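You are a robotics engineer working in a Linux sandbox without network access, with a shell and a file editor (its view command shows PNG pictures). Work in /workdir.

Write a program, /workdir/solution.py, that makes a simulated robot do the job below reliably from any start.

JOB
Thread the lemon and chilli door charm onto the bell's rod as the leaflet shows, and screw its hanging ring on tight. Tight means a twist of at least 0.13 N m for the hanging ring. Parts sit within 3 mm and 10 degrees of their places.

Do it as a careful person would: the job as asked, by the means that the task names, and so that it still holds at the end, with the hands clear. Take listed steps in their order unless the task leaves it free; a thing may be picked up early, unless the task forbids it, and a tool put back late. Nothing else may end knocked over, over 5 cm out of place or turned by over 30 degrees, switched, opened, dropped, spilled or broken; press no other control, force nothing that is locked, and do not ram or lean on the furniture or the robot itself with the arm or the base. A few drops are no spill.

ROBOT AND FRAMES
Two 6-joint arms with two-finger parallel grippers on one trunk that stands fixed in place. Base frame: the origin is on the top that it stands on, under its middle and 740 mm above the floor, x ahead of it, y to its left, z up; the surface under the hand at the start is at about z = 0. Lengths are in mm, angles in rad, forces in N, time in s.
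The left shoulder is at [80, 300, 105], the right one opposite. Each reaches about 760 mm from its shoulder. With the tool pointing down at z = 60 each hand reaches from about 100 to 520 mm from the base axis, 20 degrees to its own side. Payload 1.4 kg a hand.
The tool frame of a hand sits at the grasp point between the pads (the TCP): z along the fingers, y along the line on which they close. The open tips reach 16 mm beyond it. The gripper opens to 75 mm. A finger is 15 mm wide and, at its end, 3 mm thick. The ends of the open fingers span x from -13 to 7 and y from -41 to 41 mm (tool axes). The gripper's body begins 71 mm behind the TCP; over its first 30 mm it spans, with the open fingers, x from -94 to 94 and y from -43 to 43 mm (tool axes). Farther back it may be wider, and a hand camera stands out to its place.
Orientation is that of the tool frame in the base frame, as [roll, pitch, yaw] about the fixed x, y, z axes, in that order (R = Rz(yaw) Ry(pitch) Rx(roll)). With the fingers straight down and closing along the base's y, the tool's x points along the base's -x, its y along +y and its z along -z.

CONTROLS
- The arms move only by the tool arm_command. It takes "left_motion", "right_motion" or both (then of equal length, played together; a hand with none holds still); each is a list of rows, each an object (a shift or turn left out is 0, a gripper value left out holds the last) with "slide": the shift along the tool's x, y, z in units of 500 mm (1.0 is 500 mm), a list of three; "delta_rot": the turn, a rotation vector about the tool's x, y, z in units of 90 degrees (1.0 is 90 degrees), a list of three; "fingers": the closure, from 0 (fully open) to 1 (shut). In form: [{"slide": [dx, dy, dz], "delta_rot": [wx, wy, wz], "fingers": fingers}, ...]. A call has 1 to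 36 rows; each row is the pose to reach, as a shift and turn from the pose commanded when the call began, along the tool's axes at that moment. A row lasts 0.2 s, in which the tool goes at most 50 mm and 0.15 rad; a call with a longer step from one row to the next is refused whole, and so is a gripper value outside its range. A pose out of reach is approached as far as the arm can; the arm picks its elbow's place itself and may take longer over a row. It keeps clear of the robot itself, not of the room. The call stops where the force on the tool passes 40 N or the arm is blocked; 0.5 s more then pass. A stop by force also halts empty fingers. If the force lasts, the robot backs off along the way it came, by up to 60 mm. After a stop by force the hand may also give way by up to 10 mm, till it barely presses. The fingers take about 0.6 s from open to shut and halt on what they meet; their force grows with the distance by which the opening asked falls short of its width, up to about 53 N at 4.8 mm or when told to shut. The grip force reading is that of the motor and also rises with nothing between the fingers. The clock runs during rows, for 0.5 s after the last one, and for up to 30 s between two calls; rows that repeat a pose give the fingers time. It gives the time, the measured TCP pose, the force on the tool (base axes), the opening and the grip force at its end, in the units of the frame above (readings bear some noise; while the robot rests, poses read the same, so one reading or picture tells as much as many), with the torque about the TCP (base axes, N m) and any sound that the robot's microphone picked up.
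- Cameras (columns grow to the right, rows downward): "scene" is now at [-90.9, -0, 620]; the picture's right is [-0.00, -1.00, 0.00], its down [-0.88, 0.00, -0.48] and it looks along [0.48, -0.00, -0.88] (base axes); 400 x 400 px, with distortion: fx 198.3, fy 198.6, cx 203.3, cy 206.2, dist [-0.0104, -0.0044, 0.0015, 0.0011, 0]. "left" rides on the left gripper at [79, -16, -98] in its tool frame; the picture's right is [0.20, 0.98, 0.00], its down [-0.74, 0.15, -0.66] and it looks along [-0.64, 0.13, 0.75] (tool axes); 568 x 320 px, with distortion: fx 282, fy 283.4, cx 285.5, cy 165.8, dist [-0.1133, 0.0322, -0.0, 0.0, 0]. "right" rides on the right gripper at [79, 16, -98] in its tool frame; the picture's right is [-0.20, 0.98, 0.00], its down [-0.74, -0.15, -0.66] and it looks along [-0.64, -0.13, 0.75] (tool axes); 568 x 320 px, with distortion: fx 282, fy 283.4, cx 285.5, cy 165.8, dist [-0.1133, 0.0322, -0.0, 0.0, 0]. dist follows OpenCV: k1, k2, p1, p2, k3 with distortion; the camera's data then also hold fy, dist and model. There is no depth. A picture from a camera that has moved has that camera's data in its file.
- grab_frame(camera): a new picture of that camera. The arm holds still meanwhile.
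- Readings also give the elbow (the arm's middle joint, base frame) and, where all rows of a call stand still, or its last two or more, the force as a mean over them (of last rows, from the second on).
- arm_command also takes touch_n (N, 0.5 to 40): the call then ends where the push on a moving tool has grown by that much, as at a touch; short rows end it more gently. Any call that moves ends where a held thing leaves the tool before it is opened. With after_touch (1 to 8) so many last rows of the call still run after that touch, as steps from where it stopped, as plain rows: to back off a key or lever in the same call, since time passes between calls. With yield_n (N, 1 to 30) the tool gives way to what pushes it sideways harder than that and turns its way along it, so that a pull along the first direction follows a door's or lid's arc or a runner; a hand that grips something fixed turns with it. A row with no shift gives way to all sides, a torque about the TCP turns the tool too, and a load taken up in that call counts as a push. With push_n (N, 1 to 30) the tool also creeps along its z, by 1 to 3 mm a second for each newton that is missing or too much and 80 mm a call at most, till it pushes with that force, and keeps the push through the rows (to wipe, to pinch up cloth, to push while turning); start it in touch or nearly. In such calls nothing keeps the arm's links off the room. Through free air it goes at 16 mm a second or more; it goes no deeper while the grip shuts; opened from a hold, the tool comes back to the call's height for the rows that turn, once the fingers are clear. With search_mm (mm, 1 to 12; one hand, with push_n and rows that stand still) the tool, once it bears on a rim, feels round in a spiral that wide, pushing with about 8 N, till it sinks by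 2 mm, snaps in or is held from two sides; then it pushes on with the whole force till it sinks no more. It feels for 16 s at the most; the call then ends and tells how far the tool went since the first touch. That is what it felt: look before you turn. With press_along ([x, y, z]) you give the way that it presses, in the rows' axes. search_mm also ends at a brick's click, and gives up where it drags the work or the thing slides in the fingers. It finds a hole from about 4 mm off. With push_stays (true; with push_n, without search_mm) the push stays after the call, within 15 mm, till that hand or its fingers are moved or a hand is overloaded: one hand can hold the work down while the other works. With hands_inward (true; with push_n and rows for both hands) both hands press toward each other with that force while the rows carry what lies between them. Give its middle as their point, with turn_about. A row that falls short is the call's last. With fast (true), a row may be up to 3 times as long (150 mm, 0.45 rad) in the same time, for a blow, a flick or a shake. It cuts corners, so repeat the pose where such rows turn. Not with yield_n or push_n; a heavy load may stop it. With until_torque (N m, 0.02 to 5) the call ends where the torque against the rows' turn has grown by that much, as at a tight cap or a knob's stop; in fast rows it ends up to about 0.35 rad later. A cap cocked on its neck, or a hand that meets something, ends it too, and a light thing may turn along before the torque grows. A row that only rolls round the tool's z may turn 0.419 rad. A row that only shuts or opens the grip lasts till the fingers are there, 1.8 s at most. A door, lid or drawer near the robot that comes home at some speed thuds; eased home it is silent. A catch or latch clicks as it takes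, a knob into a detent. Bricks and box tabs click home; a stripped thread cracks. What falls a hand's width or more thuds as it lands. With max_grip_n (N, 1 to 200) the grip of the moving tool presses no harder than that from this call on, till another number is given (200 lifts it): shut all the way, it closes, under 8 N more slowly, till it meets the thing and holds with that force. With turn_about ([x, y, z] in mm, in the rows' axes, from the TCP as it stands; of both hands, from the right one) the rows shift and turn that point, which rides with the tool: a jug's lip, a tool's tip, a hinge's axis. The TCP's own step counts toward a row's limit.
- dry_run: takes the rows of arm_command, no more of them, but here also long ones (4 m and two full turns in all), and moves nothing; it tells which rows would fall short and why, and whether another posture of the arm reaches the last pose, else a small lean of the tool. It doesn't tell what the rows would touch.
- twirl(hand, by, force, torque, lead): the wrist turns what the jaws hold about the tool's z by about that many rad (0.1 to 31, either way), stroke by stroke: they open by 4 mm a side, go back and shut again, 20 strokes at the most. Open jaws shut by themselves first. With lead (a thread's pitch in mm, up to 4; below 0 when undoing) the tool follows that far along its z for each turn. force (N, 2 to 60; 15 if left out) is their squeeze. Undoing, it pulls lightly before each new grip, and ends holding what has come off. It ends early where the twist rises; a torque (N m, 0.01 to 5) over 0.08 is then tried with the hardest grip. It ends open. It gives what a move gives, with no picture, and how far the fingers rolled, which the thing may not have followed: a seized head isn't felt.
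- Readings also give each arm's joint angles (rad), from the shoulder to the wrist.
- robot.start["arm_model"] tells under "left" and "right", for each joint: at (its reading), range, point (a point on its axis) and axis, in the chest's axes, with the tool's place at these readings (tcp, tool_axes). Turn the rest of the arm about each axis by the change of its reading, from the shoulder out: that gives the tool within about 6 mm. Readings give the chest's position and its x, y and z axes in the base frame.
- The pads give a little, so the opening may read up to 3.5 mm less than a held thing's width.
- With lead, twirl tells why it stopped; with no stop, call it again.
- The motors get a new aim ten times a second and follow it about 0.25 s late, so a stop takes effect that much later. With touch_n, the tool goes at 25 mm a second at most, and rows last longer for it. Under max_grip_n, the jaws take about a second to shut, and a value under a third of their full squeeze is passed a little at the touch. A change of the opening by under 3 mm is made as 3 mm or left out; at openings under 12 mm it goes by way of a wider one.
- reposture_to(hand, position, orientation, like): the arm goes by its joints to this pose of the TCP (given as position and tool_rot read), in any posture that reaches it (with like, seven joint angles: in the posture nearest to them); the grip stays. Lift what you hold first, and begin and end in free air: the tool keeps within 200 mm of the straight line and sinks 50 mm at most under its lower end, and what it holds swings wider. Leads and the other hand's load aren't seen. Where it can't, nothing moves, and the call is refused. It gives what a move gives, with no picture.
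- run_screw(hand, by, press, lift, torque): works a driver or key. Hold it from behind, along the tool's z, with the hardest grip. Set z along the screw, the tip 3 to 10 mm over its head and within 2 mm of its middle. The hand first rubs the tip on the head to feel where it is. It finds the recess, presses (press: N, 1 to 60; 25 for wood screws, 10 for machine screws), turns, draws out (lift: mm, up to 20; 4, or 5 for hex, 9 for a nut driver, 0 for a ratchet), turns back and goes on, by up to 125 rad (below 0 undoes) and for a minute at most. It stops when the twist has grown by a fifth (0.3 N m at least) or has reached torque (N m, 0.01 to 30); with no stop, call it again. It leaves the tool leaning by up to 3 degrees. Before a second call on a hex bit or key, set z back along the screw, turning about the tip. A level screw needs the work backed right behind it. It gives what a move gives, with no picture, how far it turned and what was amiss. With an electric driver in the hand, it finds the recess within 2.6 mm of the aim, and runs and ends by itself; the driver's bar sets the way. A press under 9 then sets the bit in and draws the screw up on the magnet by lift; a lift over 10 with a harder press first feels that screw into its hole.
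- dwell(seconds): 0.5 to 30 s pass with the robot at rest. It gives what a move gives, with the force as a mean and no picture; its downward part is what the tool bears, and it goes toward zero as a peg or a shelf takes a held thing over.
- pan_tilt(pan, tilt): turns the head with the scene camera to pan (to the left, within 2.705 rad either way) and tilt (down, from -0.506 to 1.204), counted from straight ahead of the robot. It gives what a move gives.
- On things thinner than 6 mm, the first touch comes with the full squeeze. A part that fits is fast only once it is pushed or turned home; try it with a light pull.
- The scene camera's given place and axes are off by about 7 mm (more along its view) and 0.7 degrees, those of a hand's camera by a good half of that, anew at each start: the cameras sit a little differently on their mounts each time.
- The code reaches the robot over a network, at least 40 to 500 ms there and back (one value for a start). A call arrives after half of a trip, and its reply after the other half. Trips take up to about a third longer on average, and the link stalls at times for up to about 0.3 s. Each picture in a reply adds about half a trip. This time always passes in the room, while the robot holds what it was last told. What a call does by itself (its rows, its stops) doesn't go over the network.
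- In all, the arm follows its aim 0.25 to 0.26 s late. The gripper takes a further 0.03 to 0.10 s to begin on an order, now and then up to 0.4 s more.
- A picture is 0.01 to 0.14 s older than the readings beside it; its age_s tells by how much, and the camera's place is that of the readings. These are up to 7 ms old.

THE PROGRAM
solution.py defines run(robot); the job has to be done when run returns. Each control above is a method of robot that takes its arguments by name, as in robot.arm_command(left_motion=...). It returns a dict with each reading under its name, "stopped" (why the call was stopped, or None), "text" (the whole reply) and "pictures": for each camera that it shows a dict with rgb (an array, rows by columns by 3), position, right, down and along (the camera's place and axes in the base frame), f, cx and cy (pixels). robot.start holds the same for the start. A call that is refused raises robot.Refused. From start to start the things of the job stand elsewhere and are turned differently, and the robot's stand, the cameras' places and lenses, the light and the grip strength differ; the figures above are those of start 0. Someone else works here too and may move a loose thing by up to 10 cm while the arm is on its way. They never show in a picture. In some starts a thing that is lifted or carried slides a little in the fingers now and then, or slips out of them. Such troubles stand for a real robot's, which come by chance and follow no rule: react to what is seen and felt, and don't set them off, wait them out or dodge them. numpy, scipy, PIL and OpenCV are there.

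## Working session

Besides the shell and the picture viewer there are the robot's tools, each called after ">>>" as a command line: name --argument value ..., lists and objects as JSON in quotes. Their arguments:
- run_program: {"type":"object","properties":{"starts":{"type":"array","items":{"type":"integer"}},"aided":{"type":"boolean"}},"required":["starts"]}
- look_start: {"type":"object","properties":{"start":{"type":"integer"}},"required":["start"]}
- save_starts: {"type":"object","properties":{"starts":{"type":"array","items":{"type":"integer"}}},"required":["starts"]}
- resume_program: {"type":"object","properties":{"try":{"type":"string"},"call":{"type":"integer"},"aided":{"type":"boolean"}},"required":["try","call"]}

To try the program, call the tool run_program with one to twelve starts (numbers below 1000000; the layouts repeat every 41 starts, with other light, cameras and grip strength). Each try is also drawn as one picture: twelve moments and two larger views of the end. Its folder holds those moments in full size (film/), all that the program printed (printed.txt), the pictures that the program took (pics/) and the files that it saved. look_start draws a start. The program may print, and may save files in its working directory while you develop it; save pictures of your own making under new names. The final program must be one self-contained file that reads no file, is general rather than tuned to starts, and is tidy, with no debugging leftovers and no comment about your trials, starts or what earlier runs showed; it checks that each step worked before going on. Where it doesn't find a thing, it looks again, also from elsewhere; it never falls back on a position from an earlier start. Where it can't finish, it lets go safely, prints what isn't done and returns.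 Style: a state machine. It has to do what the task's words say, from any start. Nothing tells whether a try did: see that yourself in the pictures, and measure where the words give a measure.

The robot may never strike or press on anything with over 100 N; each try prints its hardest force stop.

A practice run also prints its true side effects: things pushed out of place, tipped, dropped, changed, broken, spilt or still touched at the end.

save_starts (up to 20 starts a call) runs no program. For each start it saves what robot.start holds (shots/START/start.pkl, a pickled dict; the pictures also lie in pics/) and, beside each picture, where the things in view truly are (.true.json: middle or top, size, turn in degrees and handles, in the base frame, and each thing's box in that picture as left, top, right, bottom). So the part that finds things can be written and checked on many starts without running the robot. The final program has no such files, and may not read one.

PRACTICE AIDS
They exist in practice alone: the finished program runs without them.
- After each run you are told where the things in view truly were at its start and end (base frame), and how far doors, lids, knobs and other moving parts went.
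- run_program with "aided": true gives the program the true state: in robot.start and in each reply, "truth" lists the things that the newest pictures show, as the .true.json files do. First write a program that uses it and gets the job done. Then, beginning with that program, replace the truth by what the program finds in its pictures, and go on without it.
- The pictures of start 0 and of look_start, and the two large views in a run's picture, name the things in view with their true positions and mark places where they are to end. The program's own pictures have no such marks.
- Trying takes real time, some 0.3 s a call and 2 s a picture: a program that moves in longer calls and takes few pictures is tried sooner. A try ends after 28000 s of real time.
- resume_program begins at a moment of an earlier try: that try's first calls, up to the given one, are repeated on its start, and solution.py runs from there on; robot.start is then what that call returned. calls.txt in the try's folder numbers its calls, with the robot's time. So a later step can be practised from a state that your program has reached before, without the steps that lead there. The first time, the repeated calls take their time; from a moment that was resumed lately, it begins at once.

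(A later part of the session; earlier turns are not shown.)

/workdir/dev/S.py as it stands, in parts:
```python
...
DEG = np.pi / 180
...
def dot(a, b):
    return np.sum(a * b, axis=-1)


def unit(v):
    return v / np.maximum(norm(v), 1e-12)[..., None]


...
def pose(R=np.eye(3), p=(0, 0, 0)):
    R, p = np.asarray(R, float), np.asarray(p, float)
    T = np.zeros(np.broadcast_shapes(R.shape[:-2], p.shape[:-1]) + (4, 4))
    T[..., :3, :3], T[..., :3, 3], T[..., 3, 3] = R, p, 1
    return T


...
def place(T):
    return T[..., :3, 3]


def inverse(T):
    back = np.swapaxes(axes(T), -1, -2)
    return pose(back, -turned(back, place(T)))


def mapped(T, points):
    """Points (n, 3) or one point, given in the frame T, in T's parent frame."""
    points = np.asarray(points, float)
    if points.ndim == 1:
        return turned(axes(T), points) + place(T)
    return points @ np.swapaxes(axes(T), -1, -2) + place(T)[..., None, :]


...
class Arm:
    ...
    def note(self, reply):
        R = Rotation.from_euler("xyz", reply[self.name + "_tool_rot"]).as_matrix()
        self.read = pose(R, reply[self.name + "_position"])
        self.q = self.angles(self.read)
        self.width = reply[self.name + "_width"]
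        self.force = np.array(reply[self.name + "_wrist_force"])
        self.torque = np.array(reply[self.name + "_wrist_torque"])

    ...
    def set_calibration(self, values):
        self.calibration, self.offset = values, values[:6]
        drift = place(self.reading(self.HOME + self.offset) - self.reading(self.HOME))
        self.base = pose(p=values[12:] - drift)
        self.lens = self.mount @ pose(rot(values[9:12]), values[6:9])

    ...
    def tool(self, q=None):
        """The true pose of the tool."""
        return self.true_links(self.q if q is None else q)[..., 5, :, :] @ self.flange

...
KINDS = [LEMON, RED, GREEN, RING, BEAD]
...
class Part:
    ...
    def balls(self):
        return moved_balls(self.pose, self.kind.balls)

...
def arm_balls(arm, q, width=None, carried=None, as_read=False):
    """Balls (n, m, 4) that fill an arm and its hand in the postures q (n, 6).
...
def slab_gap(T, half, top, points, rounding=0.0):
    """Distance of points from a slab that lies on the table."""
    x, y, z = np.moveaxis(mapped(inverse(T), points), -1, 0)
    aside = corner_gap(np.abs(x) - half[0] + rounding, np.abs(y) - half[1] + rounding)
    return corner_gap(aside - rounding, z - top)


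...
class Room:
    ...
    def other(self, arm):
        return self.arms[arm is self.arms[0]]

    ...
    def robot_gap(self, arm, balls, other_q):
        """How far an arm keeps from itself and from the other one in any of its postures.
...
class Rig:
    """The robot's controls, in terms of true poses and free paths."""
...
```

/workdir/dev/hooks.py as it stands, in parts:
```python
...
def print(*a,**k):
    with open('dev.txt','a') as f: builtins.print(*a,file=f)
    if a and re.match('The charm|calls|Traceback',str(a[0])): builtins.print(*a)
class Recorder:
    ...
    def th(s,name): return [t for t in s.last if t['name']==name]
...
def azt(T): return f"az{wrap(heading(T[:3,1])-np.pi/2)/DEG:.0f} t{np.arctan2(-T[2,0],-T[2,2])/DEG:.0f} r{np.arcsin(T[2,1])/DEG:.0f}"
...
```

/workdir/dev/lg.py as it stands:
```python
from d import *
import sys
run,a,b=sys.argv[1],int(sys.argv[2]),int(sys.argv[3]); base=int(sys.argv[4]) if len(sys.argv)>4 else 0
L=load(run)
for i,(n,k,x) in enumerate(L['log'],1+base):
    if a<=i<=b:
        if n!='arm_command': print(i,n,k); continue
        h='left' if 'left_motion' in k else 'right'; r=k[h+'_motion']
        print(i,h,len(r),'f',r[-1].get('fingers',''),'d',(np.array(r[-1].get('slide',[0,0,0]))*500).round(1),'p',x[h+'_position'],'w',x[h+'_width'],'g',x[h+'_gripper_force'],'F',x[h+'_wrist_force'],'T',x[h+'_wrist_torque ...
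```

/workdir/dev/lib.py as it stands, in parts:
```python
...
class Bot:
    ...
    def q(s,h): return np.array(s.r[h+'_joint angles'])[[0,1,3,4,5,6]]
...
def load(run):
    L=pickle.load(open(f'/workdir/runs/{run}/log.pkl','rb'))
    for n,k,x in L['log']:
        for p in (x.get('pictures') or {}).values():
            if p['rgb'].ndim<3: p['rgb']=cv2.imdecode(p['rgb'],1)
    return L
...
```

View /workdir/dev/w1.png

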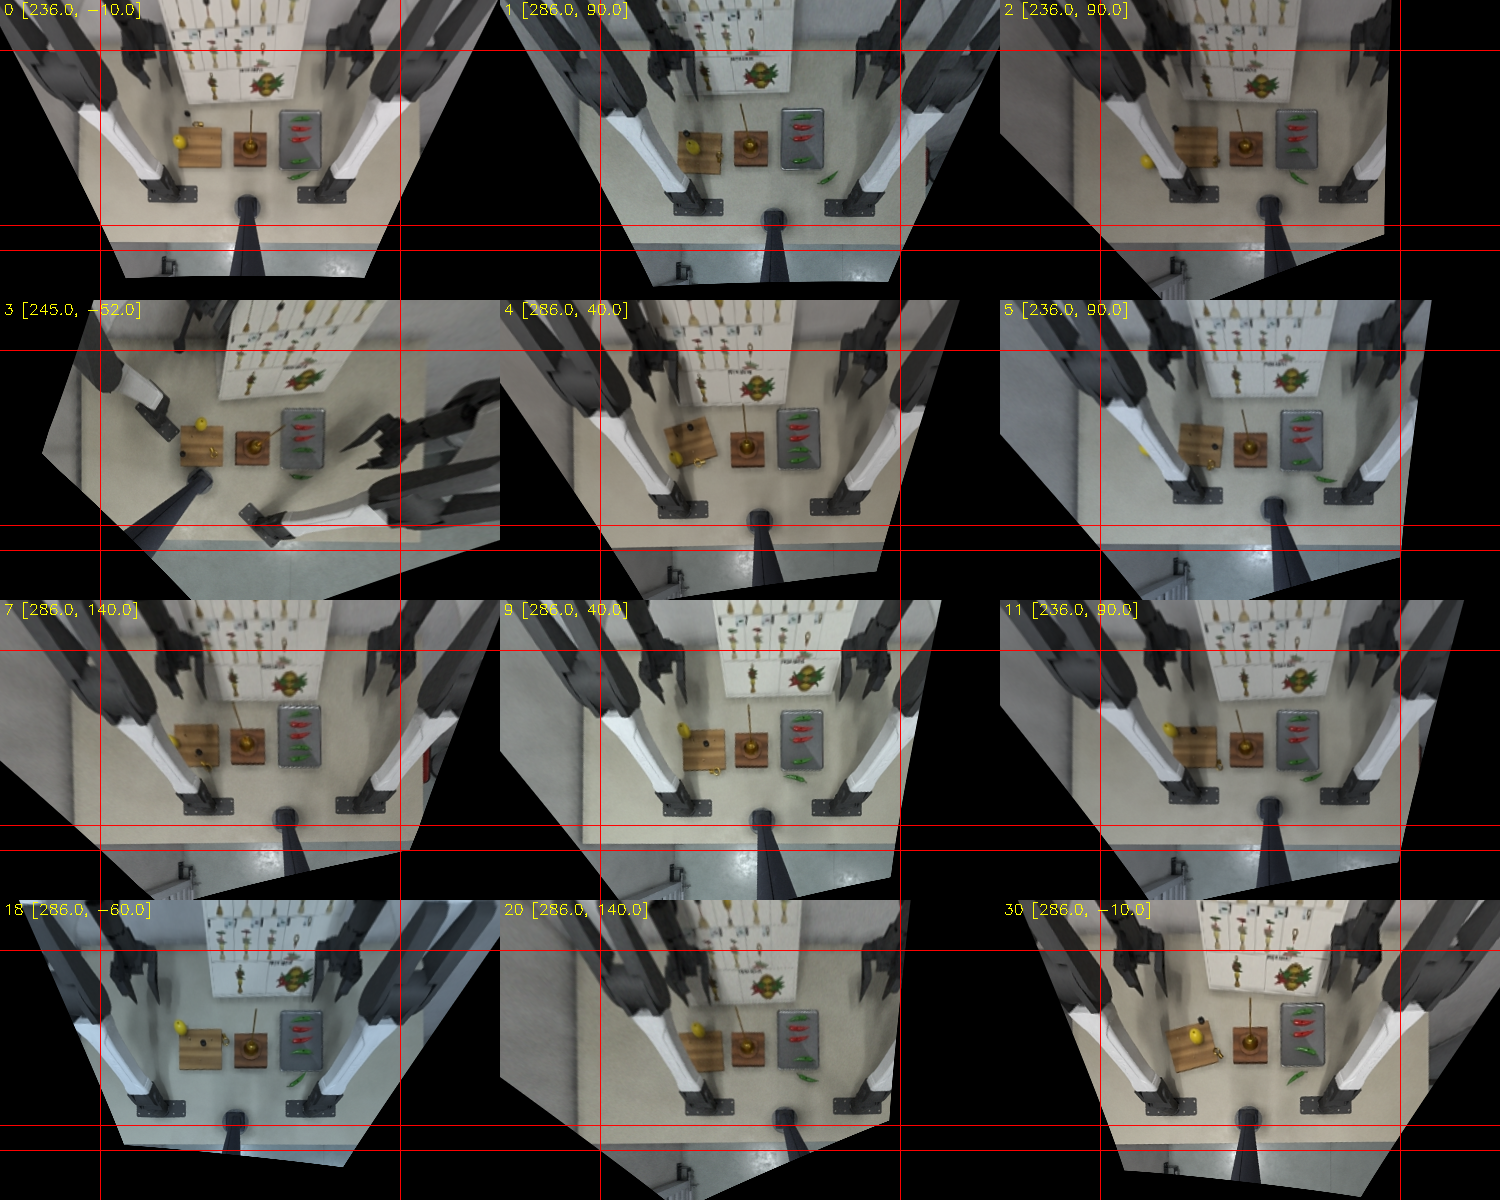

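```bash
cd /workdir/dev && cat > w2.py <<'E'
from d import *
class Rb:
    def __init__(s,st): s.start=st
def restore(run,tag):
    d=pickle.load(open(f'/workdir/runs/{run}/state_{tag}.pkl','rb')); rig=Rig(Rb(d['start'])); K={k.name:k for k in KINDS}; P=lambda p:Part(K[p[0]],p[1],p[2])
    vars(rig.room).update(d['room']); rig.room.loose=[P(p) for p in d['loose']]; rig.room.threaded=[P(p) for p in d['threaded']]
    for a,s in zip(rig.arms,d['arms']): a.set_calibration(s.pop('cal')); l=s.pop('load'); a.load=l and P(l); vars(a).update(s)
    if hasattr(rig.room,'choose_parking'): rig.room.choose_parking()
    return rig
def at(run,call):
    import re
    tags=sorted(int(re.findall(r'state_(\d+)',f)[0]) for f in glob.glob(f'/workdir/runs/{run}/state_*')); rig=restore(run,max(t for t in tags if t<=call)); L=load(run)
    x=[x for n,k,x in L['log'][:call] if n=='arm_command'][-1]
    for a in rig.arms: a.note(x)
    return rig,L
if __name__=='__main__':
  for run,call,i in [('036_start208',53,0),('036_start208',410,0),('036_start223',315,1),('036_start208',429,0),('036_start208',439,0),('036_start208',478,0)]:
    rig,L=at(run,call); a=rig.arms[i]; room=rig.room
    B=arm_balls(a,a.q[None],as_read=True); T=arm_balls(a,a.q[None])
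    print(run,call,'robot gap',room.robot_gap(a,B,room.other(a).q),'cam',(B[0,-1,:3]-a.point[0]*[1,1,0]).round(),'wall',(mapped(inverse(room.block),T[0,:,:3])[:,1]+T[0,:,3]).max().round())
    foot=pose(p=a.point[0]*[1,1,0]); print('   foot',[(slab_gap(foot,np.array(h),t,B[0,:,:3])-B[0,:,3])[5:].min().round() for h,t in [([38,102],22),([42,48],70),([38,102],67)]],'mast',(np.hypot(B[0,:,0]+15,B[0,:,1])-50-B[0,:,3]).min().round())
E
python w2.py; for s in 211 219; do echo == $s; grep -B9 -A8 'THREAD: ' ../runs/036_start$s/dev.txt | cut -c1-170; done
```

```text
036_start208 53 robot gap [31.39] cam [ 93. -73.  73.] wall 201.0
   foot [np.float64(30.0), np.float64(39.0), np.float64(4.0)] mast 36.0
036_start208 410 robot gap [-5.94] cam [ 66. -24. 152.] wall 305.0
   foot [np.float64(116.0), np.float64(69.0), np.float64(73.0)] mast 213.0
036_start223 315 robot gap [-8.95] cam [ 63. -43. 133.] wall -26.0
   foot [np.float64(85.0), np.float64(49.0), np.float64(53.0)] mast 144.0
036_start208 429 robot gap [55.35] cam [141.  21. 224.] wall 428.0
   foot [np.float64(168.0), np.float64(152.0), np.float64(154.0)] mast 228.0
036_start208 439 robot gap [48.13] cam [131.  11. 239.] wall 428.0
   foot [np.float64(143.0), np.float64(121.0), np.float64(123.0)] mast 229.0
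036_start208 478 robot gap [84.38] cam [ 95.  87. 230.] wall 441.0
   foot [np.float64(198.0), np.float64(156.0), np.float64(156.0)] mast 163.0
== 211
  168 #62 line_up [20s cpu 1] az-45 t36 r-0 depth 100
  179 #66 thread [11s cpu 0] 
  189 #69 check [10s cpu 0] coal  [286.  90.  68.] err [-0.1  0.4 -0.4] tilt 0/0 0.78 z 67.6 yaw 0.9 rod [286.0, 90.0, 114.0] y-90.0 t0
  202 #73 find [13s cpu 3] lemon [419. 301.  23.] err [-1.1  3.   0.9] tilt 82/79 0.86 left az1 t28 r0 w45+16
  219 #81 pick [17s cpu 0] w 42.6 lemon [393. 300.  79.] err [ 0.3  0.5 -1. ] tilt 97/80
   sight 0.67 0.85 [52. 29.] [15. 82.] miss [ 4.3  3.8 10.3] lean [-15.2  -4. ] tip [287.2  89.4 210.6]
   sight 0.66 0.98 [54. 27.] [ 0. 82.] miss [-0.8 -0.2  9.2] lean [-0.6 -0.7] tip [287.7  89.4 210.6]
  243 #92 line_up [24s cpu 1] az-165 t-54 r-0 depth 140
  250 #95 thread FAILED 
THREAD: the lemon did not go over the rod's tip
  252 #97 recover [1s cpu 0] 
   sight 0.76 0.84 [52. 21.] [16. 73.] miss [-3.8 -0.1 15.4] lean [ 0.6 -0.2] tip [287.2  89.7 208.7]
   sight 0.79 0.88 [56. 32.] [25. 73.] miss [ 0.1 -0.1  8.2] lean [ 0.2 -0.4] tip [287.4  89.8 208.8]
  265 #106 line_up [13s cpu 1] az-165 t-70 r0 depth 140
  279 #111 thread [14s cpu 0] 
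  293 #115 check [14s cpu 0] lemon [287.  90. 101.] err [ 0.2 -0.4 -0.5] tilt 0/180 0.91 z 100.5 yaw -1.9 rod [286.0, 90.0, 114.0] y-90.0 t0
  316 #122 find [23s cpu 9] green [ 282. -215.    8.] err [-1.7 -1.9  0.5] tilt 0/0 yaw 1 0.89 right az-9 t0 r0 w17+6
  334 #129 pick [18s cpu 0] w 16.0 green [ 279. -215.   65.] err [-1.7 -0.8 -0.5] tilt 3/0 yaw 1
== 219
  501 #165 find [14s cpu 5] red c [ 326. -161.   12.] err [-1.6 -1.8  0.5] tilt 0/0 yaw 2 0.90 right az96 t-0 r0 w17+16
  523 #173 pick [22s cpu 0] w 16.3 red c [ 328. -159.   70.] err [-1.1 -0.1 -1.2] tilt 2/1 yaw 1
  538 #178 lay_down [15s cpu 0] 
  550 #183 find [13s cpu 2] red c [ 343. -325.    8.] err [-1.3 -2.3  0.5] tilt 0/0 yaw 2 0.89 right az-74 t30 r0 w17+16
  571 #191 pick [20s cpu 0] w 16.2 red c [ 334. -297.   65.] err [-1.2  0.9 -0.8] tilt 1/0 yaw 2
   sight 0.81 0.89 [101.  57.] [79. 54.] miss [25.9 -4.   5.8] lean [-2.4  1. ] tip [285.7  40.8 206.5]
   sight 0.79 0.89 [99. 66.] [54. 55.] miss [-0.1  0.9  6.8] lean [-1.4  0.4] tip [286.1  40.7 206.6]
  596 #202 line_up [25s cpu 1] az80 t31 r3 depth 76
  605 #205 thread FAILED 
THREAD: the red chilli did not go over the rod's tip
  606 #207 recover [1s cpu 0] 
   sight 0.81 0.95 [102.  86.] [81. 68.] miss [23.2  1.   6.8] lean [ 0.4 -1.7] tip [285.9  38.5 207.2]
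   sight 0.83 0.95 [ 99. 102.] [50. 67.] miss [ 0.8 -0.5  6.9] lean [1.4 0. ] tip [285.6  38.5 207.2]
  620 #216 line_up [14s cpu 1] az80 t30 r4 depth 76
  631 #220 thread [11s cpu 0] 
  643 #223 check [12s cpu 1] red c [284.  43. 147.] err [-1.  -1.3  0.4] tilt 0/0 yaw 1 0.77 z 147.4 yaw 169.9 rod [285.0, 40.0, 114.0] y-89.0 t0
  658 #227 find [15s cpu 6] green [ 280. -162.   12.] err [-0.7 -1.4  0.5] tilt 0/0 yaw 2 0.90 right az88 t0 r0 w17+16
  682 #235 pick [23s cpu 0] w 16.2 green [ 281. -162.   70.] err [-0.6 -0.6 -0.4] tilt 1/0 yaw 1
```

```bash
cd /workdir/dev && grep -v '   sight' ../runs/036_start228/dev.txt | cut -c1-175 | sed -n '1,200p' | grep -n 'check\|ring\|FAILED\|: \|stroke' | sed -n '1,95p'
```

```text
3:  168 #52 find FAILED 
4:FIND: the coal bead could not be measured
10:  282 #92 check [18s cpu 1] coal  [286. 140.  68.] err [-1.5  0.3  0.2] tilt 0/180 0.82 z 68.2 yaw -0.5 rod [286.0, 140.0, 114.0] y-90.0 t0
13:  321 #106 line_up FAILED l w0.7 F[0.5 0.3 0.7] q[ 0.29 -0.28  2.16  1.22  2.16  1.57] 
14:LINE_UP: the left arm was stopped: stopped in row 1 (left hand): the held thing left the tool; the commanded pose is now the measured one
20:  413 #139 check [11s cpu 0] lemon [287. 141. 100.] err [ 0.9  0.7 -1.1] tilt 0/180 0.83 z 99.9 yaw 0.8 rod [286.0, 140.0, 114.0] y-90.0 t0
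28:  609 #197 check [12s cpu 1] green [291. 137. 134.] err [2.  0.5 1. ] tilt 0/0 yaw 1 0.72 z 134.0 yaw -0.4 rod [286.0, 140.0, 114.0] y-90.0 t0
36:  750 #245 check [11s cpu 1] red c [285. 144. 148.] err [ 1.2 -0.1  1.4] tilt 0/0 yaw 1 0.76 z 148.4 yaw 171.3 rod [286.0, 140.0, 114.0] y-90.0 t0
44:  906 #295 check [13s cpu 1] green [290. 138. 161.] err [0.7 1.5 0.1] tilt 0/0 yaw 2 0.84 z 161.1 yaw 15.8 rod [286.0, 140.0, 114.0] y-90.0 t0
49: 1021 #328 pick FAILED l w1.6 F[ 1.5 -2.4 -1.4] q[ 1.48 -0.26  2.25  0.93  2.04  1.17] 
50:PICK: the left arm was stopped: stopped in row 9 (left hand): the held thing left the tool; the commanded pose is now the measured one
59: 1194 #384 check [14s cpu 1] red c [284. 145. 176.] err [-0.2  0.7  1.3] tilt 0/0 yaw 2 0.83 z 176.3 yaw -173.5 rod [286.0, 140.0, 114.0] y-90.0 t0
67: 1346 #434 check [13s cpu 1] green [291. 136. 190.] err [4.5 0.1 0.9] tilt 0/0 yaw 2 0.87 z 189.9 yaw -8.2 rod [286.0, 140.0, 114.0] y-90.0 t0
73: 1494 #481 line_up FAILED 
74:LINE_UP: the hanging ring and the rod don't show as expected
76: 1497 #483 line_up FAILED l w0.0 F[-0.4 -0.2 -0.2] q[ 0.19 -1.11  2.75 -0.22  0.93  0.09] 
77:LINE_UP: the left arm was stopped: stopped in row 1 (left hand): the held thing left the tool; the commanded pose is now the measured one
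79: 1527 #494 check FAILED 
80:CHECK: the hanging ring is not on the rod
83: 1597 #514 pick FAILED l w41.2 F[ 0.9 -0.3 -0.3] q[-0.87 -0.31  1.92  1.08  1.57 -0.  ] r w0.0 F[-1.8 -0.7 -0.4] q[ 0.73  0.56  1.22  1.29  1.22 -1.5 ] 
84:PICK: the right arm was stopped: stopped in row 10 (right hand): the held thing left the tool; the commanded pose is now the measured one
90: 1700 #553 check [13s cpu 1] hangi [288. 141. 220.] err [ 2.1  0.9 -0.8] tilt 0/0 yaw 180 0.98 z 205.6 yaw 164.6 rod [286.0, 140.0, 114.0] y-90.0 t0
91:   ring 199.6 gap 3.1 yaw -105 xy [286.8 140.7] chilli -101 turn -3 [0.96, 0.66] | 199.0 -105.0 0 [-103, 91, -89, 80, -91] -90.0
92:   ring 199.3 gap 3.1 yaw 10 xy [286.9 140.9] chilli -101 turn 0 [0.92, 0.64] | 199.0 -170.0 0 [-103, 91, -89, 79, -92] -90.0
93:   = stroke [-3.14] twist 0.08 w ['az20', 28.1, 28.1, 28.1] 
94:   ring 199.2 gap 2.9 yaw -80 xy [287.3 141.1] chilli -102 turn -1 [0.92, 0.64] | 199.0 100.0 0 [-104, 89, -91, 78, -93] -92.0
95:   = stroke [-3.14] twist 0.12 w ['az45', 4.6, 4.6, 4.6] 
96:   ring 199.1 gap 2.8 yaw 10 xy [287.5 140.9] chilli -103 turn 0 [0.91, 0.65] | 198.0 10.0 0 [-105, 89, -91, 77, -93] -92.0
97:   = stroke [-3.14] twist 0.11 w ['az45', 28.1, 28.1, 28.1] 
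98:   ring 198.9 gap 2.6 yaw 100 xy [287.7 141.1] chilli -104 turn -1 [0.92, 0.66] | 198.0 -80.0 0 [-106, 88, -92, 77, -94] -93.0
99:   = stroke [-3.14] twist 0.09 w ['az45', 4.6, 4.6, 4.6] 
100:   ring 198.5 gap 2.1 yaw 11 xy [287.5 141.2] chilli -104 turn 0 [0.92, 0.66] | 198.0 -169.0 0 [-106, 88, -92, 76, -94] -93.0
101:   = stroke [-3.14] twist 0.02 w ['az45', 28.1, 28.1, 28.1] 
102:   ring 198.3 gap 2.2 yaw 100 xy [287.4 141.3] chilli -104 turn 0 [0.91, 0.65] | 198.0 100.0 0 [-106, 87, -93, 76, -95] -94.0
103:   = stroke [-3.14] twist 0.1 w ['az46', 4.6, 4.6, 4.6] 
104:   ring 198.2 gap 1.9 yaw 11 xy [287.2 141.2] chilli -105 turn -1 [0.93, 0.64] | 198.0 10.0 0 [-107, 87, -93, 75, -95] -94.0
105:   = stroke [-3.14] twist 0.1 w ['az45', 28.1, 28.1, 28.1] 
106:   ring 198.0 gap 1.8 yaw -80 xy [287.  141.2] chilli -105 turn 0 [0.92, 0.66] | 197.0 -80.0 0 [-107, 86, -93, 75, -96] -95.0
107:   = stroke [-3.14] twist 0.12 w ['az45', 4.6, 4.6, 4.6] 
108:   ring 197.7 gap 1.5 yaw 10 xy [287.2 141.3] chilli -105 turn 0 [0.94, 0.68] | 197.0 -170.0 0 [-107, 86, -94, 74, -96] -95.0
109:   = stroke [-3.14] twist -0.02 w ['az45', 28.1, 28.1, 28.1] 
110:   ring 197.6 gap 1.4 yaw -80 xy [287.3 140.9] chilli -106 turn -1 [0.93, 0.66] | 197.0 100.0 0 [-108, 85, -95, 74, -97] -96.0
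111:   = stroke [-3.14] twist 0.1 w ['az45', 4.6, 4.6, 4.6] 
112:   ring 197.5 gap 1.1 yaw 10 xy [287.4 140.8] chilli -106 turn 0 [0.94, 0.65] | 197.0 10.0 0 [-108, 84, -95, 73, -98] -97.0
113:   = stroke [-3.14] twist 0.04 w ['az45', 28.1, 28.1, 28.1] 
114:   ring 197.0 gap 1.0 yaw 100 xy [287.2 141.2] chilli -107 turn 0 [0.93, 0.66] | 197.0 -80.0 0 [-108, 84, -96, 73, -98] -97.0
115:   = stroke [-3.14] twist 0.04 w ['az45', 4.6, 4.6, 4.6] 
116:   ring 196.9 gap 0.7 yaw 10 xy [287.4 140.9] chilli -107 turn -1 [0.93, 0.66] | 196.0 -170.0 0 [-109, 83, -97, 72, -99] -98.0
117:   = stroke [-3.14] twist 0.05 w ['az45', 28.1, 28.1, 28.1] 
118:   ring 197.1 gap 0.6 yaw 100 xy [287.5 140.9] chilli -108 turn -1 [0.93, 0.67] | 196.0 100.0 0 [-110, 82, -98, 71, -100] -99.0
119:   = stroke [-3.14] twist 0.1 w ['az45', 4.6, 4.6, 4.6] 
120:   ring 196.5 gap 0.3 yaw 11 xy [287.3 140.8] chilli -109 turn -1 [0.94, 0.68] | 196.0 10.0 0 [-111, 82, -98, 70, -101] -99.0
121:   = stroke [-3.14] twist 0.09 w ['az45', 28.1, 28.1, 28.1] 
122:   ring 196.3 gap 0.3 yaw -80 xy [287.5 141.2] chilli -111 turn -2 [0.93, 0.67] | 196.0 -80.0 0 [-112, 80, -100, 69, -102] -100.0
123:   = stroke [-3.14] twist 0.04 w ['az45', 4.6, 4.6, 4.6] 
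124:   ring 196.3 gap 0.6 yaw 11 xy [286.3 141.2] chilli -133 turn -23 [0.92, 0.65] | 196.0 -170.0 0 [-134, 58, -121, 47, -123] -121.0
125:   = stroke [-3.14] twist 0.22 w ['az45', 28.1, 28.1, 28.1] 
127:   ring 196.2 gap 0.9 yaw 100 xy [286.1 141.1] chilli -164 turn -30 [0.93, 0.58] | 196.0 100.0 0 [-163, 30, -150, 19, -151] -149.0
128:   = stroke [-3.14 15.  ] twist 0.33 w ['az46', 4.6, 4.6, 4.6] 
130:   ring 196.1 gap 0.2 yaw 11 xy [286.4 140.6] chilli 109 turn -87 [0.95, 0.66] | 196.0 11.0 0 [108, -60, 121, -70, 119] 121.0
131:   = stroke [-5.24  0.5 ] twist 0.27 w ['az45', 28.1, 28.1, 28.1] 
132:   ring 196.0 gap 0.3 yaw 100 xy [287.  140.8] chilli 19 turn -90 [0.91, 0.69] | 196.0 -80.0 0 [17, -150, 30, -161, 28] 30.0
133:   = stroke [-3.71  0.5 ] twist 0.13 w ['az46', 4.6, 4.6, 4.6] 
134:   ring 196.2 gap 0.3 yaw 11 xy [287.4 141.2] chilli -71 turn -90 [0.93, 0.58] | 196.0 -169.0 0 [-72, 120, -59, 110, -61] -59.0
135:   = stroke [-2.14  0.5 ] twist 0.05 w ['az45', 28.1, 28.1, 28.1] 
136:   ring 196.2 gap 0.4 yaw -22 xy [287.5 141.8] chilli -103 turn -32 [0.93, 0.66] | 196.0 158.0 0 [-105, 88, -92, 77, -93] -91.0
137:   = stroke [-0.58  0.5 ] twist 0.08 w ['az46', 4.6, 4.6, 4.6] 
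139:The charm is threaded and its ring is tight.
```

```bash
cd /workdir/dev && python - <<'E'
from d import *
L=load('036_start228'); prev=None
for i,(n,k,x) in enumerate(L['log'],1):
    if 430<i<556 and x.get('truth'):
        C=[(int(t['centre'][2]),int(t['yaw'])) for t in sorted(th(x,'resin chilli'),key=lambda t:t['centre'][2])]; R=[(t['centre'],t['tilt']) for t in th(x,'hanging ring')]
        if len(C)==5 and C!=prev: print(i,n,C,R); prev=C
E
python lg.py 036_start228 472 495 | cut -c1-200; grep -n -B6 -A12 '#481' ../runs/036_start228/dev.txt | cut -c1-170;  grep -n -B4 -A22 '#384' ../runs/036_start233/dev.txt | cut -c1-170
```

```text
431 arm_command [(133, -91), (147, 80), (161, -76), (175, 95), (189, -100)] [([210.0, 268.0, 9.0], 85)]
480 grab_frame [(133, -91), (147, 80), (161, -89), (175, 91), (189, -103)] [([358.0, 49.0, 23.0], 122)]
472 right 21 f  d [ 125.3  366.7 -102.8] p [399.0, -137.0, 212.2] w 74.5 g 0.0 F [-0.6, -0.1, -0.5] T [0.01, 0.07, 0.01]  
473 right 21 f  d [ 16.5 279.  -40.4] p [245.4, 97.9, 238.9] w 74.5 g 0.0 F [-0.2, -0.1, 0.2] T [0.01, -0.01, 0.01]  
474 grab_frame {'camera': 'left'}
475 grab_frame {'camera': 'right'}
476 left 12 f  d [ 0.3 -3.3 -0.9] p [274.9, 153.0, 254.0] w 28.1 g 21.9 F [0.2, -0.1, 1.0] T [-0.02, 0.02, -0.04]  
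477 grab_frame {'camera': 'left'}
478 grab_frame {'camera': 'right'}
479 left 11 f  d [ 0.5 -0.9  0.6] p [274.8, 152.0, 251.6] w 28.1 g 22.0 F [0.9, 0.4, -0.7] T [-0.04, -0.02, -0.05]  
480 grab_frame {'camera': 'left'}
481 grab_frame {'camera': 'right'}
482 grab_frame {'camera': 'left'}
483 left 21 f  d [-5.1 -4.9 -2.4] p [277.4, 154.1, 254.8] w 0.0 g 44.7 F [-0.4, -0.2, -0.2] T [-0.01, 0.0, 0.03] stopped in row 1 (left hand): the held thing left the tool;  
484 left 1 f 0.45199999999999996 d [0 0 0] p [277.5, 154.4, 254.5] w 41.2 g 0.0 F [0.0, -0.2, -0.5] T [0.05, -0.04, 0.01]  
485 left 1 f  d [ 0.8 -3.6  0.2] p [274.9, 151.5, 254.5] w 41.2 g 0.0 F [-0.5, 1.8, 0.4] T [0.02, -0.04, -0.06]  
486 right 16 f  d [ 156.6 -293.9 -199.3] p [407.1, -252.4, 200.9] w 74.5 g 0.0 F [2.2, 1.4, 1.6] T [-0.02, -0.07, -0.05]  
487 right 16 f  d [ 174.5 -214.9 -125. ] p [222.6, -494.3, 169.7] w 74.5 g 0.1 F [-1.7, 4.0, -4.8] T [-0.15, -0.01, -0.03]  
488 left 16 f  d [-70.8  35.8  33.2] p [318.2, 157.3, 328.7] w 41.2 g 0.0 F [1.5, -1.1, 2.6] T [-0.05, -0.02, 0.02]  
489 left 16 f  d [ 72.6  -6.4 -19. ] p [281.9, 176.8, 266.2] w 41.2 g 0.0 F [0.5, -0.2, 0.4] T [-0.01, -0.01, 0.04]  
490 grab_frame {'camera': 'left'}
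491 left 16 f  d [-25.7 -87.1   0.6] p [246.8, 94.6, 277.1] w 41.2 g 0.0 F [0.4, 0.9, 0.1] T [0.01, 0.0, -0.03]  
492 grab_frame {'camera': 'left'}
493 left 14 f  d [23.7 80.  -8.9] p [233.1, 176.5, 268.3] w 41.2 g 0.1 F [-0.4, 0.8, -1.0] T [0.02, -0.01, 0.0]  
494 grab_frame {'camera': 'left'}
495 left 29 f  d [ 71.7 -67.6  84.1] p [219.9, 111.8, 158.9] w 41.2 g 0.1 F [-0.6, -0.8, 0.9] T [0.01, -0.02, 0.01]  
85- 1425 #455 lay_down [23s cpu 2] 
86- 1438 #459 find [13s cpu 4] hangi [ 98. 120.   8.] err [-1.7 -1.5  1.8] tilt 94/100 yaw 176 0.87 left az-173 t-4 r10 w29+16
87- 1460 #467 pick [21s cpu 0] w 28.1 hangi [ 93. 128.  62.] err [-2.7 -1.1 -0.6] tilt 94/100 yaw -175
88-   sight 0.52 0.90 [65. 50.] [25. 16.] miss [0.2 3.2 8.6] lean [ 2.3 -4.2] tip [288.7 140.  208.3]
89-   sight 0.52 0.92 [67. 55.] [26. 16.] miss [-0.5  1.   9. ] lean [-0.5 -0.2] tip [288.5 139.6 208.2]
90-   sight 0.13 0.89 [16. 14.] [20. 14.] miss [-0.4 -0.6  2.1] lean [-2.3  2.6] tip [289.1 139.9 207.8]
91: 1494 #481 line_up FAILED 
92-LINE_UP: the hanging ring and the rod don't show as expected
93- 1494 #482 recover [0s cpu 0] 
94- 1497 #483 line_up FAILED l w0.0 F[-0.4 -0.2 -0.2] q[ 0.19 -1.11  2.75 -0.22  0.93  0.09] 
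95-LINE_UP: the left arm was stopped: stopped in row 1 (left hand): the held thing left the tool; the commanded pose is now the measured one
96- 1500 #485 recover [3s cpu 0] 
97- 1527 #494 check FAILED 
98-CHECK: the hanging ring is not on the rod
99- 1527 #494 recover [0s cpu 0] 
100- 1562 #505 find [35s cpu 3] hangi [361.  16.  13.] err [-0.9 -0.5 -0.6] tilt 83/82 yaw 0 0.91 right az131 t21 r-5 w30+16
101- 1597 #514 pick FAILED l w41.2 F[ 0.9 -0.3 -0.3] q[-0.87 -0.31  1.92  1.08  1.57 -0.  ] r w0.0 F[-1.8 -0.7 -0.4] q[ 0.73  0.56  1.22  1.29  1.22 -1.5 ] 
102-PICK: the right arm was stopped: stopped in row 10 (right hand): the held thing left the tool; the commanded pose is now the measured one
103- 1598 #515 recover [1s cpu 0] 
71-  947 #359 lay_down [15s cpu 1] 
72-  972 #366 find [25s cpu 3] hangi [130.  86.   6.] err [-0.4 -2.  -0.2] tilt 99/100 yaw -0 0.89 right az150 t6 r4 w30+16
73- 1007 #377 pick [35s cpu 1] w 28.3 hangi [133.  89.  66.] err [-0.5  1.2  1.1] tilt 99/101 yaw -179
74-   sight 0.78 0.32 [113.  53.] [ 2. 13.] miss [-3.8  1.2  9.7] lean [2.1 0.9] tip [289.4  38.4 205.4]
75: 1024 #384 line_up FAILED 
76-LINE_UP: the hanging ring and the rod don't show as expected
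77- 1024 #385 recover [0s cpu 0] 
78-   sight 0.79 0.33 [107.  57.] [ 3. 12.] miss [-1.3  2.  11.5] lean [ 0.3 -0. ] tip [288.6  38.8 205.6]
79- 1032 #391 line_up FAILED 
80-LINE_UP: the hanging ring and the rod don't show as expected
81- 1053 #398 recover [21s cpu 0] 
82- 1076 #405 find [24s cpu 2] hangi [140.  33.   6.] err [-1.1 -2.5 -0. ] tilt 100/100 yaw -1 0.88 right az70 t5 r-0 w30+16
83- 1109 #415 pick FAILED l w74.9 F[ 0.3 -0.3  0.8] q[-0.87 -0.31  1.92  1.08  1.57 -0.  ] r w9.4 F[-1.3 -0.9 -0.8] q[1.36 0.38 1.52 1.09 1.59 0.09] 
84-PICK: the right arm was stopped: stopped in row 9 (right hand): the held thing left the tool; the commanded pose is now the measured one
85- 1122 #421 recover [12s cpu 0] 
86- 1139 #425 find FAILED 
87-FIND: the hanging ring could not be measured
88- 1139 #425 recover [0s cpu 0] 
89- 1150 #429 find [11s cpu 2] hangi [149.  83.   6.] err [-0.4 -2.1  0.4] tilt 100/100 yaw 0 0.87 right az88 t-1 r-6 w30+16
90- 1183 #439 pick [33s cpu 1] w 28.3 hangi [143.  83.  66.] err [-2.2 -0.6  4.2] tilt 101/101 yaw 180
91-   sight 0.78 0.64 [107.  57.] [12. 15.] miss [1.9 1.2 6. ] lean [1.3 0.5] tip [285.4  39.7 208.1]
92-   sight 0.80 0.61 [109.  63.] [15. 14.] miss [-0.7 -0.1  8.7] lean [-0.4  0.4] tip [286.2  39.1 208.3]
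93-   sight 0.79 0.65 [108.  62.] [17. 14.] miss [-0.3  0.4  7.7] lean [-0.1  0.1] tip [286.7  38.8 208.4]
94- 1207 #453 line_up [24s cpu 2] az61 t101 r1 depth 17
95- 1212 #457 thread [5s cpu 0] 
96- 1223 #460 check [11s cpu 0] hangi [287.  39. 220.] err [ 2.3 -1.2 -0.6] tilt 0/0 yaw 0 0.96 z 205.8 yaw -117.0 rod [285.0, 40.0, 114.0] y-89.0 t0
97-   ring 199.6 gap 3.2 yaw -27 xy [287.1  39. ] chilli -98 turn 1 [0.97, 0.57] | 199.0 153.0 0 [-100, 96, -77, 79, -91] -89.0
```

```bash
cd /workdir/runs && for d in 036_*; do echo "== $d"; awk '/pick.*hangi/{p=1} p&&/sight|line_up|pick/{print} /check.*hangi/{p=0}' $d/dev.txt | tail -4 | cut -c1-150; done
```

```text
== 036_start205
  910 #345 pick [24s cpu 0] w 28.4 hangi [367. 333.  62.] err [-0.5  3.1 -2.3] tilt 100/100 yaw 179
   sight 0.80 0.66 [110.  67.] [14. 14.] miss [1.8 1.6 5.6] lean [0.7 0.1] tip [235.7 -10.4 209.6]
   sight 0.81 0.73 [110.  64.] [17. 15.] miss [-0.3  0.1  6.6] lean [ 0.7 -0. ] tip [236.1 -10.3 209.8]
  934 #356 line_up [24s cpu 1] az-76 t96 r2 depth 17
== 036_start208
   sight 0.80 0.39 [107.  53.] [ 2. 15.] miss [-0.5  0.5  7.1] lean [-0.5 -0.1] tip [243.4 -51.8 208.9]
 1267 #463 line_up FAILED 
   sight 0.85 0.29 [113.  41.] [ 0. 13.] miss [0.8 0.  9.7] lean [-0.7 -0.4] tip [242.9 -51.4 207.5]
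 1278 #470 line_up FAILED 
== 036_start211
   sight 0.95 0.83 [122.  28.] [19. 15.] miss [-0.4 -0.6  9.5] lean [-0.2 -0.2] tip [287.   90.8 207.6]
   sight 0.97 0.82 [121.  27.] [18. 15.] miss [0.9 0.2 8.3] lean [ 0.2 -0.2] tip [286.7  90.6 207.6]
   sight 0.95 0.80 [119.  28.] [18. 15.] miss [0.4 0.2 6.7] lean [-0.2 -0.2] tip [286.5  90.6 207.7]
 1013 #400 line_up [28s cpu 1] az-66 t67 r-40 depth 17
== 036_start212
 1063 #386 pick [21s cpu 0] w 28.5 hangi [143. 456.  67.] err [-1.1  2.3  0.5] tilt 100/100 yaw 180
   sight 0.75 0.77 [90. 81.] [17. 16.] miss [-0.5  1.8  9.2] lean [ 0.9 -1.8] tip [285.7 138.6 207.3]
   sight 0.76 0.77 [90. 77.] [17. 16.] miss [ 0.1 -0.1  8.8] lean [0.3 0. ] tip [285.8 138.3 207.3]
 1088 #397 line_up [24s cpu 1] az-28 t101 r-0 depth 17
== 036_start219
   sight 0.78 0.74 [108.  58.] [20. 13.] miss [ 0.7  1.2 10. ] lean [ 1.1 -0.3] tip [288.7  40.3 206.9]
   sight 0.78 0.72 [103.  59.] [19. 13.] miss [-0.7 -0.5  7.1] lean [-0.2  0. ] tip [288.8  40.6 207.2]
   sight 0.79 0.76 [104.  60.] [21. 12.] miss [0.5 0.2 8.4] lean [-0.4 -0.3] tip [288.8  40.6 207.6]
 1158 #402 line_up [33s cpu 2] az-18 t101 r-39 depth 17
== 036_start220
   sight 0.74 0.87 [109.   5.] [28. 13.] miss [-1.7 -0.  11.9] lean [2.3 1.3] tip [241.1  89.7 205. ]
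   sight 0.69 0.78 [106.   7.] [23. 13.] miss [ 0.2 -0.9  6. ] lean [1.  1.8] tip [241.1  89.7 205. ]
   sight 0.69 0.79 [108.   7.] [24. 12.] miss [-0.2 -0.1  7.6] lean [-0.2 -0. ] tip [241.   89.6 205.3]
 1212 #398 line_up [30s cpu 1] az-60 t93 r7 depth 17
== 036_start223
   sight 0.74 0.86 [100.  27.] [22. 17.] miss [-0.7 -0.6  6.8] lean [2.5 0.2] tip [287.4 -59.7 209.3]
   sight 0.71 0.85 [93. 25.] [22. 16.] miss [ 0.7 -0.   8.1] lean [-0.2  0.5] tip [287.2 -59.2 209.2]
   sight 0.74 0.84 [94. 26.] [22. 16.] miss [ 0.3 -0.   8. ] lean [0.1 0.3] tip [287.1 -59.1 209.2]
 1177 #443 line_up [25s cpu 1] az42 t98 r-2 depth 17
== 036_start226
 1130 #389 pick [20s cpu 0] w 28.5 hangi [281. 460.  66.] err [-2.1  1.9  0.4] tilt 101/101 yaw 180
   sight 0.76 0.69 [98. 63.] [16. 15.] miss [ 0.7 -0.7  8.4] lean [ 1. -1.] tip [235.7  41.7 209.8]
   sight 0.76 0.71 [99. 60.] [17. 14.] miss [ 0.3 -0.1  9. ] lean [-0.2  0.3] tip [235.8  41.6 209.8]
 1155 #400 line_up [25s cpu 1] az-31 t102 r-0 depth 17
== 036_start228
   sight 0.85 0.89 [119.  54.] [26. 15.] miss [-3.6 -1.6  6.4] lean [3.5 0.1] tip [288.1 139.9 208.5]
   sight 0.84 0.93 [112.  52.] [27. 15.] miss [-0.7  0.3  8.7] lean [0.9 0.1] tip [288.1 140.2 208.2]
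   sight 0.84 0.90 [115.  49.] [26. 15.] miss [0.2 0.2 7.8] lean [-0.1  0.4] tip [288.  140.7 208.5]
 1680 #546 line_up [31s cpu 1] az-20 t101 r-15 depth 17
== 036_start233
   sight 0.78 0.64 [107.  57.] [12. 15.] miss [1.9 1.2 6. ] lean [1.3 0.5] tip [285.4  39.7 208.1]
   sight 0.80 0.61 [109.  63.] [15. 14.] miss [-0.7 -0.1  8.7] lean [-0.4  0.4] tip [286.2  39.1 208.3]
   sight 0.79 0.65 [108.  62.] [17. 14.] miss [-0.3  0.4  7.7] lean [-0.1  0.1] tip [286.7  38.8 208.4]
 1207 #453 line_up [24s cpu 2] az61 t101 r1 depth 17
== 036_start239
 1012 #374 pick [22s cpu 0] w 28.3 hangi [245. 196.  75.] err [-0.3  0.6 -0.6] tilt 100/101 yaw 180
   sight 0.75 0.63 [109.  64.] [ 9. 16.] miss [ 1.1 -1.2  7.1] lean [-0.4  4.3] tip [287.5  39.6 208.5]
   sight 0.76 0.63 [107.  65.] [12. 15.] miss [-0.3 -0.4  6.2] lean [0.8 0.1] tip [287.7  39.8 208.8]
 1036 #385 line_up [24s cpu 2] az-59 t105 r4 depth 17
== 036_start240
   sight 0.68 0.77 [94. 58.] [22. 17.] miss [-0.7 -0.7  9.4] lean [-0.7  0.4] tip [238.   -9.2 209.1]
   sight 0.68 0.77 [98. 55.] [20. 18.] miss [ 0.5 -0.3  6.8] lean [0.  0.2] tip [237.8  -9.6 209.4]
   sight 0.67 0.80 [91. 59.] [23. 17.] miss [-0.1  0.3  7.6] lean [-0.1  0. ] tip [238.8  -9.2 209.5]
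 1025 #365 line_up [43s cpu 3] az-59 t100 r-1 depth 17
```

```bash
cd /workdir/dev && g(){ echo "== $1"; grep -v '   sight' ../runs/036_start$1/dev.txt | grep -B$3 -A$4 "#$2 " | cut -c1-150; }; g 212 283 2 9; g 220 344 1 9; g 226 345 1 9; g 233 283 1 3; g 223 315 3 14; cat > w3.py <<'E'
from w2 import *
import re
def sight_gap(eyes, point, balls):
    ways, off = unit(eyes - point), balls[:, :3] - point
    along = np.maximum(ways @ off.T, 0)
    return (np.sqrt(dot(off, off) - along**2) - balls[:, 3]).min(axis=-1, initial=99)
for r in sorted(glob.glob('/workdir/runs/036_*')):
    run=r.split('/')[-1]; T=open(r+'/dev.txt').read().splitlines(); ring=False
    for i,l in enumerate(T):
        if ' find [' in l: ring='hangi' in l; side=' right ' in l
        if ring and ' line_up ' in l and 'sight' in T[i-1]:
            call=int(re.findall(r'#(\d+)',l)[0]); rig,L=at(run,call); a=rig.arms[side]; room=rig.room
            eye=place(a.tool()@a.lens); tip=np.array(eval(re.sub(r'(?<=[\d.]) +',',',T[i-1].split('tip ')[1].replace('[ ','[').replace(' ]',']')))); B=np.vstack([p.balls() for p in room.threaded]); B[:,:3]+=tip-[*place(room.threaded[-1].pose)[:2],208]
            print(run[-3:],call,re.findall(r'\[.*?\]',T[i-1])[:2],azt(a.tool()),[sight_gap(eye,tip-d*Z,B).round(1).item() for d in (0,4,8)],'elev',round(np.arcsin(unit(tip-eye)[2])/DEG))
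E
python w3.py
```

```text
== 212
  737 #271 lay_down [19s cpu 0] 
  748 #276 find [11s cpu 1] red c [ 340. -236.    8.] err [-2.3 -1.3  0.5] tilt 0/0 yaw 2 0.91 right az91 t40 r0 w17+16
  766 #283 pick [17s cpu 0] w 16.0 red c [ 339. -273.   66.] err [-2.4 -1.9 -1.6] tilt 1/0 yaw 1
  766 #283 line_up FAILED 
LINE_UP: no free way for the right arm
  766 #284 recover [0s cpu 0] 
  766 #284 line_up FAILED 
LINE_UP: no free way for the right arm
  806 #289 recover [40s cpu 0] 
  816 #293 find [11s cpu 1] red c [ 350. -279.    8.] err [-1.8 -1.6  0.5] tilt 0/0 yaw 2 0.89 right az3 t40 r0 w17+16
  838 #302 pick [21s cpu 0] w 16.0 red c [ 308. -282.   58.] err [-3.  -1.5 -7.5] tilt 15/0 yaw 1
  860 #312 line_up [22s cpu 2] az99 t41 r1 depth 48
  867 #316 thread [7s cpu 0] 
== 220
 1020 #338 check [11s cpu 1] green [241.  84. 192.] err [ 3.2 -1.5  2.6] tilt 1/0 yaw 1 0.80 z 191.6 yaw -8.5 rod [237.0, 90.0, 114.0] y-90.0 t0
 1045 #344 find FAILED 
FIND: no hanging ring can be taken as it lies
 1045 #344 recover [0s cpu 0] 
 1062 #348 find FAILED 
FIND: no hanging ring can be taken as it lies
 1062 #348 recover [0s cpu 0] 
 1077 #352 find FAILED 
FIND: no hanging ring can be taken as it lies
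 1077 #352 recover [0s cpu 0] 
 1094 #356 find [17s cpu 7] hangi [147. 307.  14.] err [-2.1  1.1 -0.5] tilt 110/114 yaw -4 0.79 left az101 t22 r23 w15+5
 1129 #365 pick [35s cpu 0] w 13.3 hangi [160. 310.  62.] err [-6.8  1.1 -5.2] tilt 134/137 yaw -177
 1147 #371 lay_down [19s cpu 0] 
== 226
  983 #341 find [27s cpu 12] hangi [154. 266.  11.] err [-2.7  6.1 -1.1] tilt 106/107 yaw 5 0.87 left az-106 t-1 r-19 w15+5
 1004 #345 pick FAILED 
PICK: the hanging ring is not where it lay
 1004 #345 recover [0s cpu 0] 
 1022 #352 find [19s cpu 6] hangi [153. 265.  12.] err [-3.6  4.6 -0.1] tilt 104/107 yaw 72 0.91 left az-118 t-5 r-19 w15+6
 1040 #356 pick FAILED 
PICK: the hanging ring is not where it lay
 1040 #356 recover [0s cpu 0] 
 1052 #361 find [12s cpu 3] hangi [155. 259.  12.] err [-2.3 -1.3 -0.1] tilt 106/107 yaw 1 0.92 left az-121 t3 r-18 w15+5
 1075 #370 pick [23s cpu 0] w 14.1 hangi [167. 253.  71.] err [-2.8  0.9 -0.9] tilt 107/108 yaw -179
 1095 #376 lay_down [19s cpu 0] 
 1109 #381 find [14s cpu 1] hangi [279. 463.   6.] err [-2.6  3.1  0.3] tilt 100/100 yaw 0 0.92 left az46 t0 r6 w30+16
 1130 #389 pick [20s cpu 0] w 28.5 hangi [281. 460.  66.] err [-2.1  1.9  0.4] tilt 101/101 yaw 180
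== 233
  722 #277 find [12s cpu 5] green [ 280. -162.   12.] err [-1.9 -1.4  0.5] tilt 0/0 yaw 2 0.93 right az88 t0 r0 w17+16
  738 #283 pick FAILED 
PICK: the fingers did not close on the green chilli
  741 #284 recover [2s cpu 0] 
  757 #291 find [17s cpu 7] green [ 367. -159.   12.] err [-1.1 -1.3  0.5] tilt 0/0 yaw 2 0.94 right az87 t0 r0 w17+16
== 223
  808 #299 check [20s cpu 7] red c [284. -57. 176.] err [ 0.3 -0.4  0.7] tilt 0/0 yaw 1 0.85 z 175.7 yaw -174.2 rod [286.0, -60.0, 114.0] y-90.0 t0
  820 #303 find [12s cpu 4] green [ 176. -248.   11.] err [-2.3  3.2  0.6] tilt 118/90 yaw 2 0.83 right az-83 t5 r-22 w17+16
  847 #312 pick [27s cpu 0] w 13.8 green [ 193. -242.   72.] err [-2.6  2.  -1.7] tilt 118/68 yaw -6
  855 #315 lay_down FAILED r w13.8 F[-0.2 -0.5  0. ] q[-0.85 -0.41  2.42  0.86  1.6   0.02] 
LAY_DOWN: the right hand was stopped on its way down
  856 #316 recover FAILED r w13.8 F[-0.2 -0.7  1.4] q[-0.84 -0.4   2.42  0.85  1.6   0.02] 
RECOVER: the right arm was stopped: right hand out of reach, approached as far as the arm can
  858 #318 recover [2s cpu 0] 
  874 #324 lay_down [16s cpu 0] 
  877 #326 find FAILED 
FIND: the green chilli could not be measured
  877 #326 recover [0s cpu 0] 
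  890 #331 find [12s cpu 3] green [ 160. -385.    9.] err [-1.8 -0.8  1.2] tilt 54/45 yaw 1 0.89 right az-137 t-3 r-18 w17+16
  910 #339 pick [21s cpu 0] w 17.0 green [ 167. -396.   68.] err [-1.8 -0.  -0.8] tilt 49/45 yaw 4
  925 #344 lay_down [15s cpu 0] 
  935 #348 find [9s cpu 2] green [ 215. -439.    9.] err [-3.  -1.1  0.8] tilt 64/68 yaw 1 0.85 right az-42 t-0 r28 w17+10
  957 #357 pick [22s cpu 0] w 17.9 green [ 198. -455.   66.] err [-2.8 -1.3 -1.7] tilt 66/74 yaw -1
  973 #363 lay_down [16s cpu 0] 
205 356 ['[110.  64.]', '[17. 15.]'] az-76 t96 r2 [-1.1, -0.2, -0.6] elev 29
208 381 ['[100.   4.]', '[ 2. 14.]'] az-57 t104 r1 [-2.8, -3.3, -4.4] elev 39
208 388 ['[82. 14.]', '[ 0. 17.]'] az-72 t105 r2 [-5.2, -5.9, -6.3] elev 40
208 401 ['[92.  5.]', '[ 2. 17.]'] az-57 t105 r2 [-3.2, -3.9, -4.4] elev 42
208 421 ['[111.  54.]', '[ 0. 14.]'] az-72 t96 r2 [-4.4, -4.6, -5.4] elev 33
208 463 ['[107.  53.]', '[ 2. 15.]'] az-57 t100 r2 [-2.0, -3.5, -4.4] elev 35
208 470 ['[113.  41.]', '[ 0. 13.]'] az-72 t100 r2 [-4.7, -4.6, -5.4] elev 34
211 400 ['[119.  28.]', '[18. 15.]'] az-66 t67 r-40 [10.6, 6.6, 2.6] elev -8
212 397 ['[90. 77.]', '[17. 16.]'] az-28 t101 r-0 [6.7, 3.6, 0.4] elev 35
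219 402 ['[104.  60.]', '[21. 12.]'] az-18 t101 r-39 [10.3, 6.5, 2.7] elev 14
220 398 ['[108.   7.]', '[24. 12.]'] az-60 t93 r7 [6.5, 3.3, 0.2] elev 26
223 443 ['[94. 26.]', '[22. 16.]'] az42 t98 r-2 [8.2, 5.2, 2.2] elev 29
226 400 ['[99. 60.]', '[17. 14.]'] az-31 t102 r-0 [7.7, 4.7, 1.5] elev 34
228 481 ['[16. 14.]', '[20. 14.]'] az-51 t94 r-2 [8.6, 5.4, 2.2] elev 25
228 546 ['[115.  49.]', '[26. 15.]'] az-20 t101 r-15 [8.7, 5.3, 1.9] elev 27
233 384 ['[113.  53.]', '[ 2. 13.]'] az74 t104 r-4 [0.8, -1.0, -2.6] elev 36
233 391 ['[107.  57.]', '[ 3. 12.]'] az74 t105 r-6 [-0.2, -1.9, -3.2] elev 37
233 453 ['[108.  62.]', '[17. 14.]'] az61 t101 r1 [5.2, 2.8, 0.4] elev 32
239 385 ['[107.  65.]', '[12. 15.]'] az-59 t105 r4 [5.9, 3.3, 0.6] elev 38
240 365 ['[91. 59.]', '[23. 17.]'] az-59 t100 r-1 [7.4, 4.4, 1.4] elev 31
```

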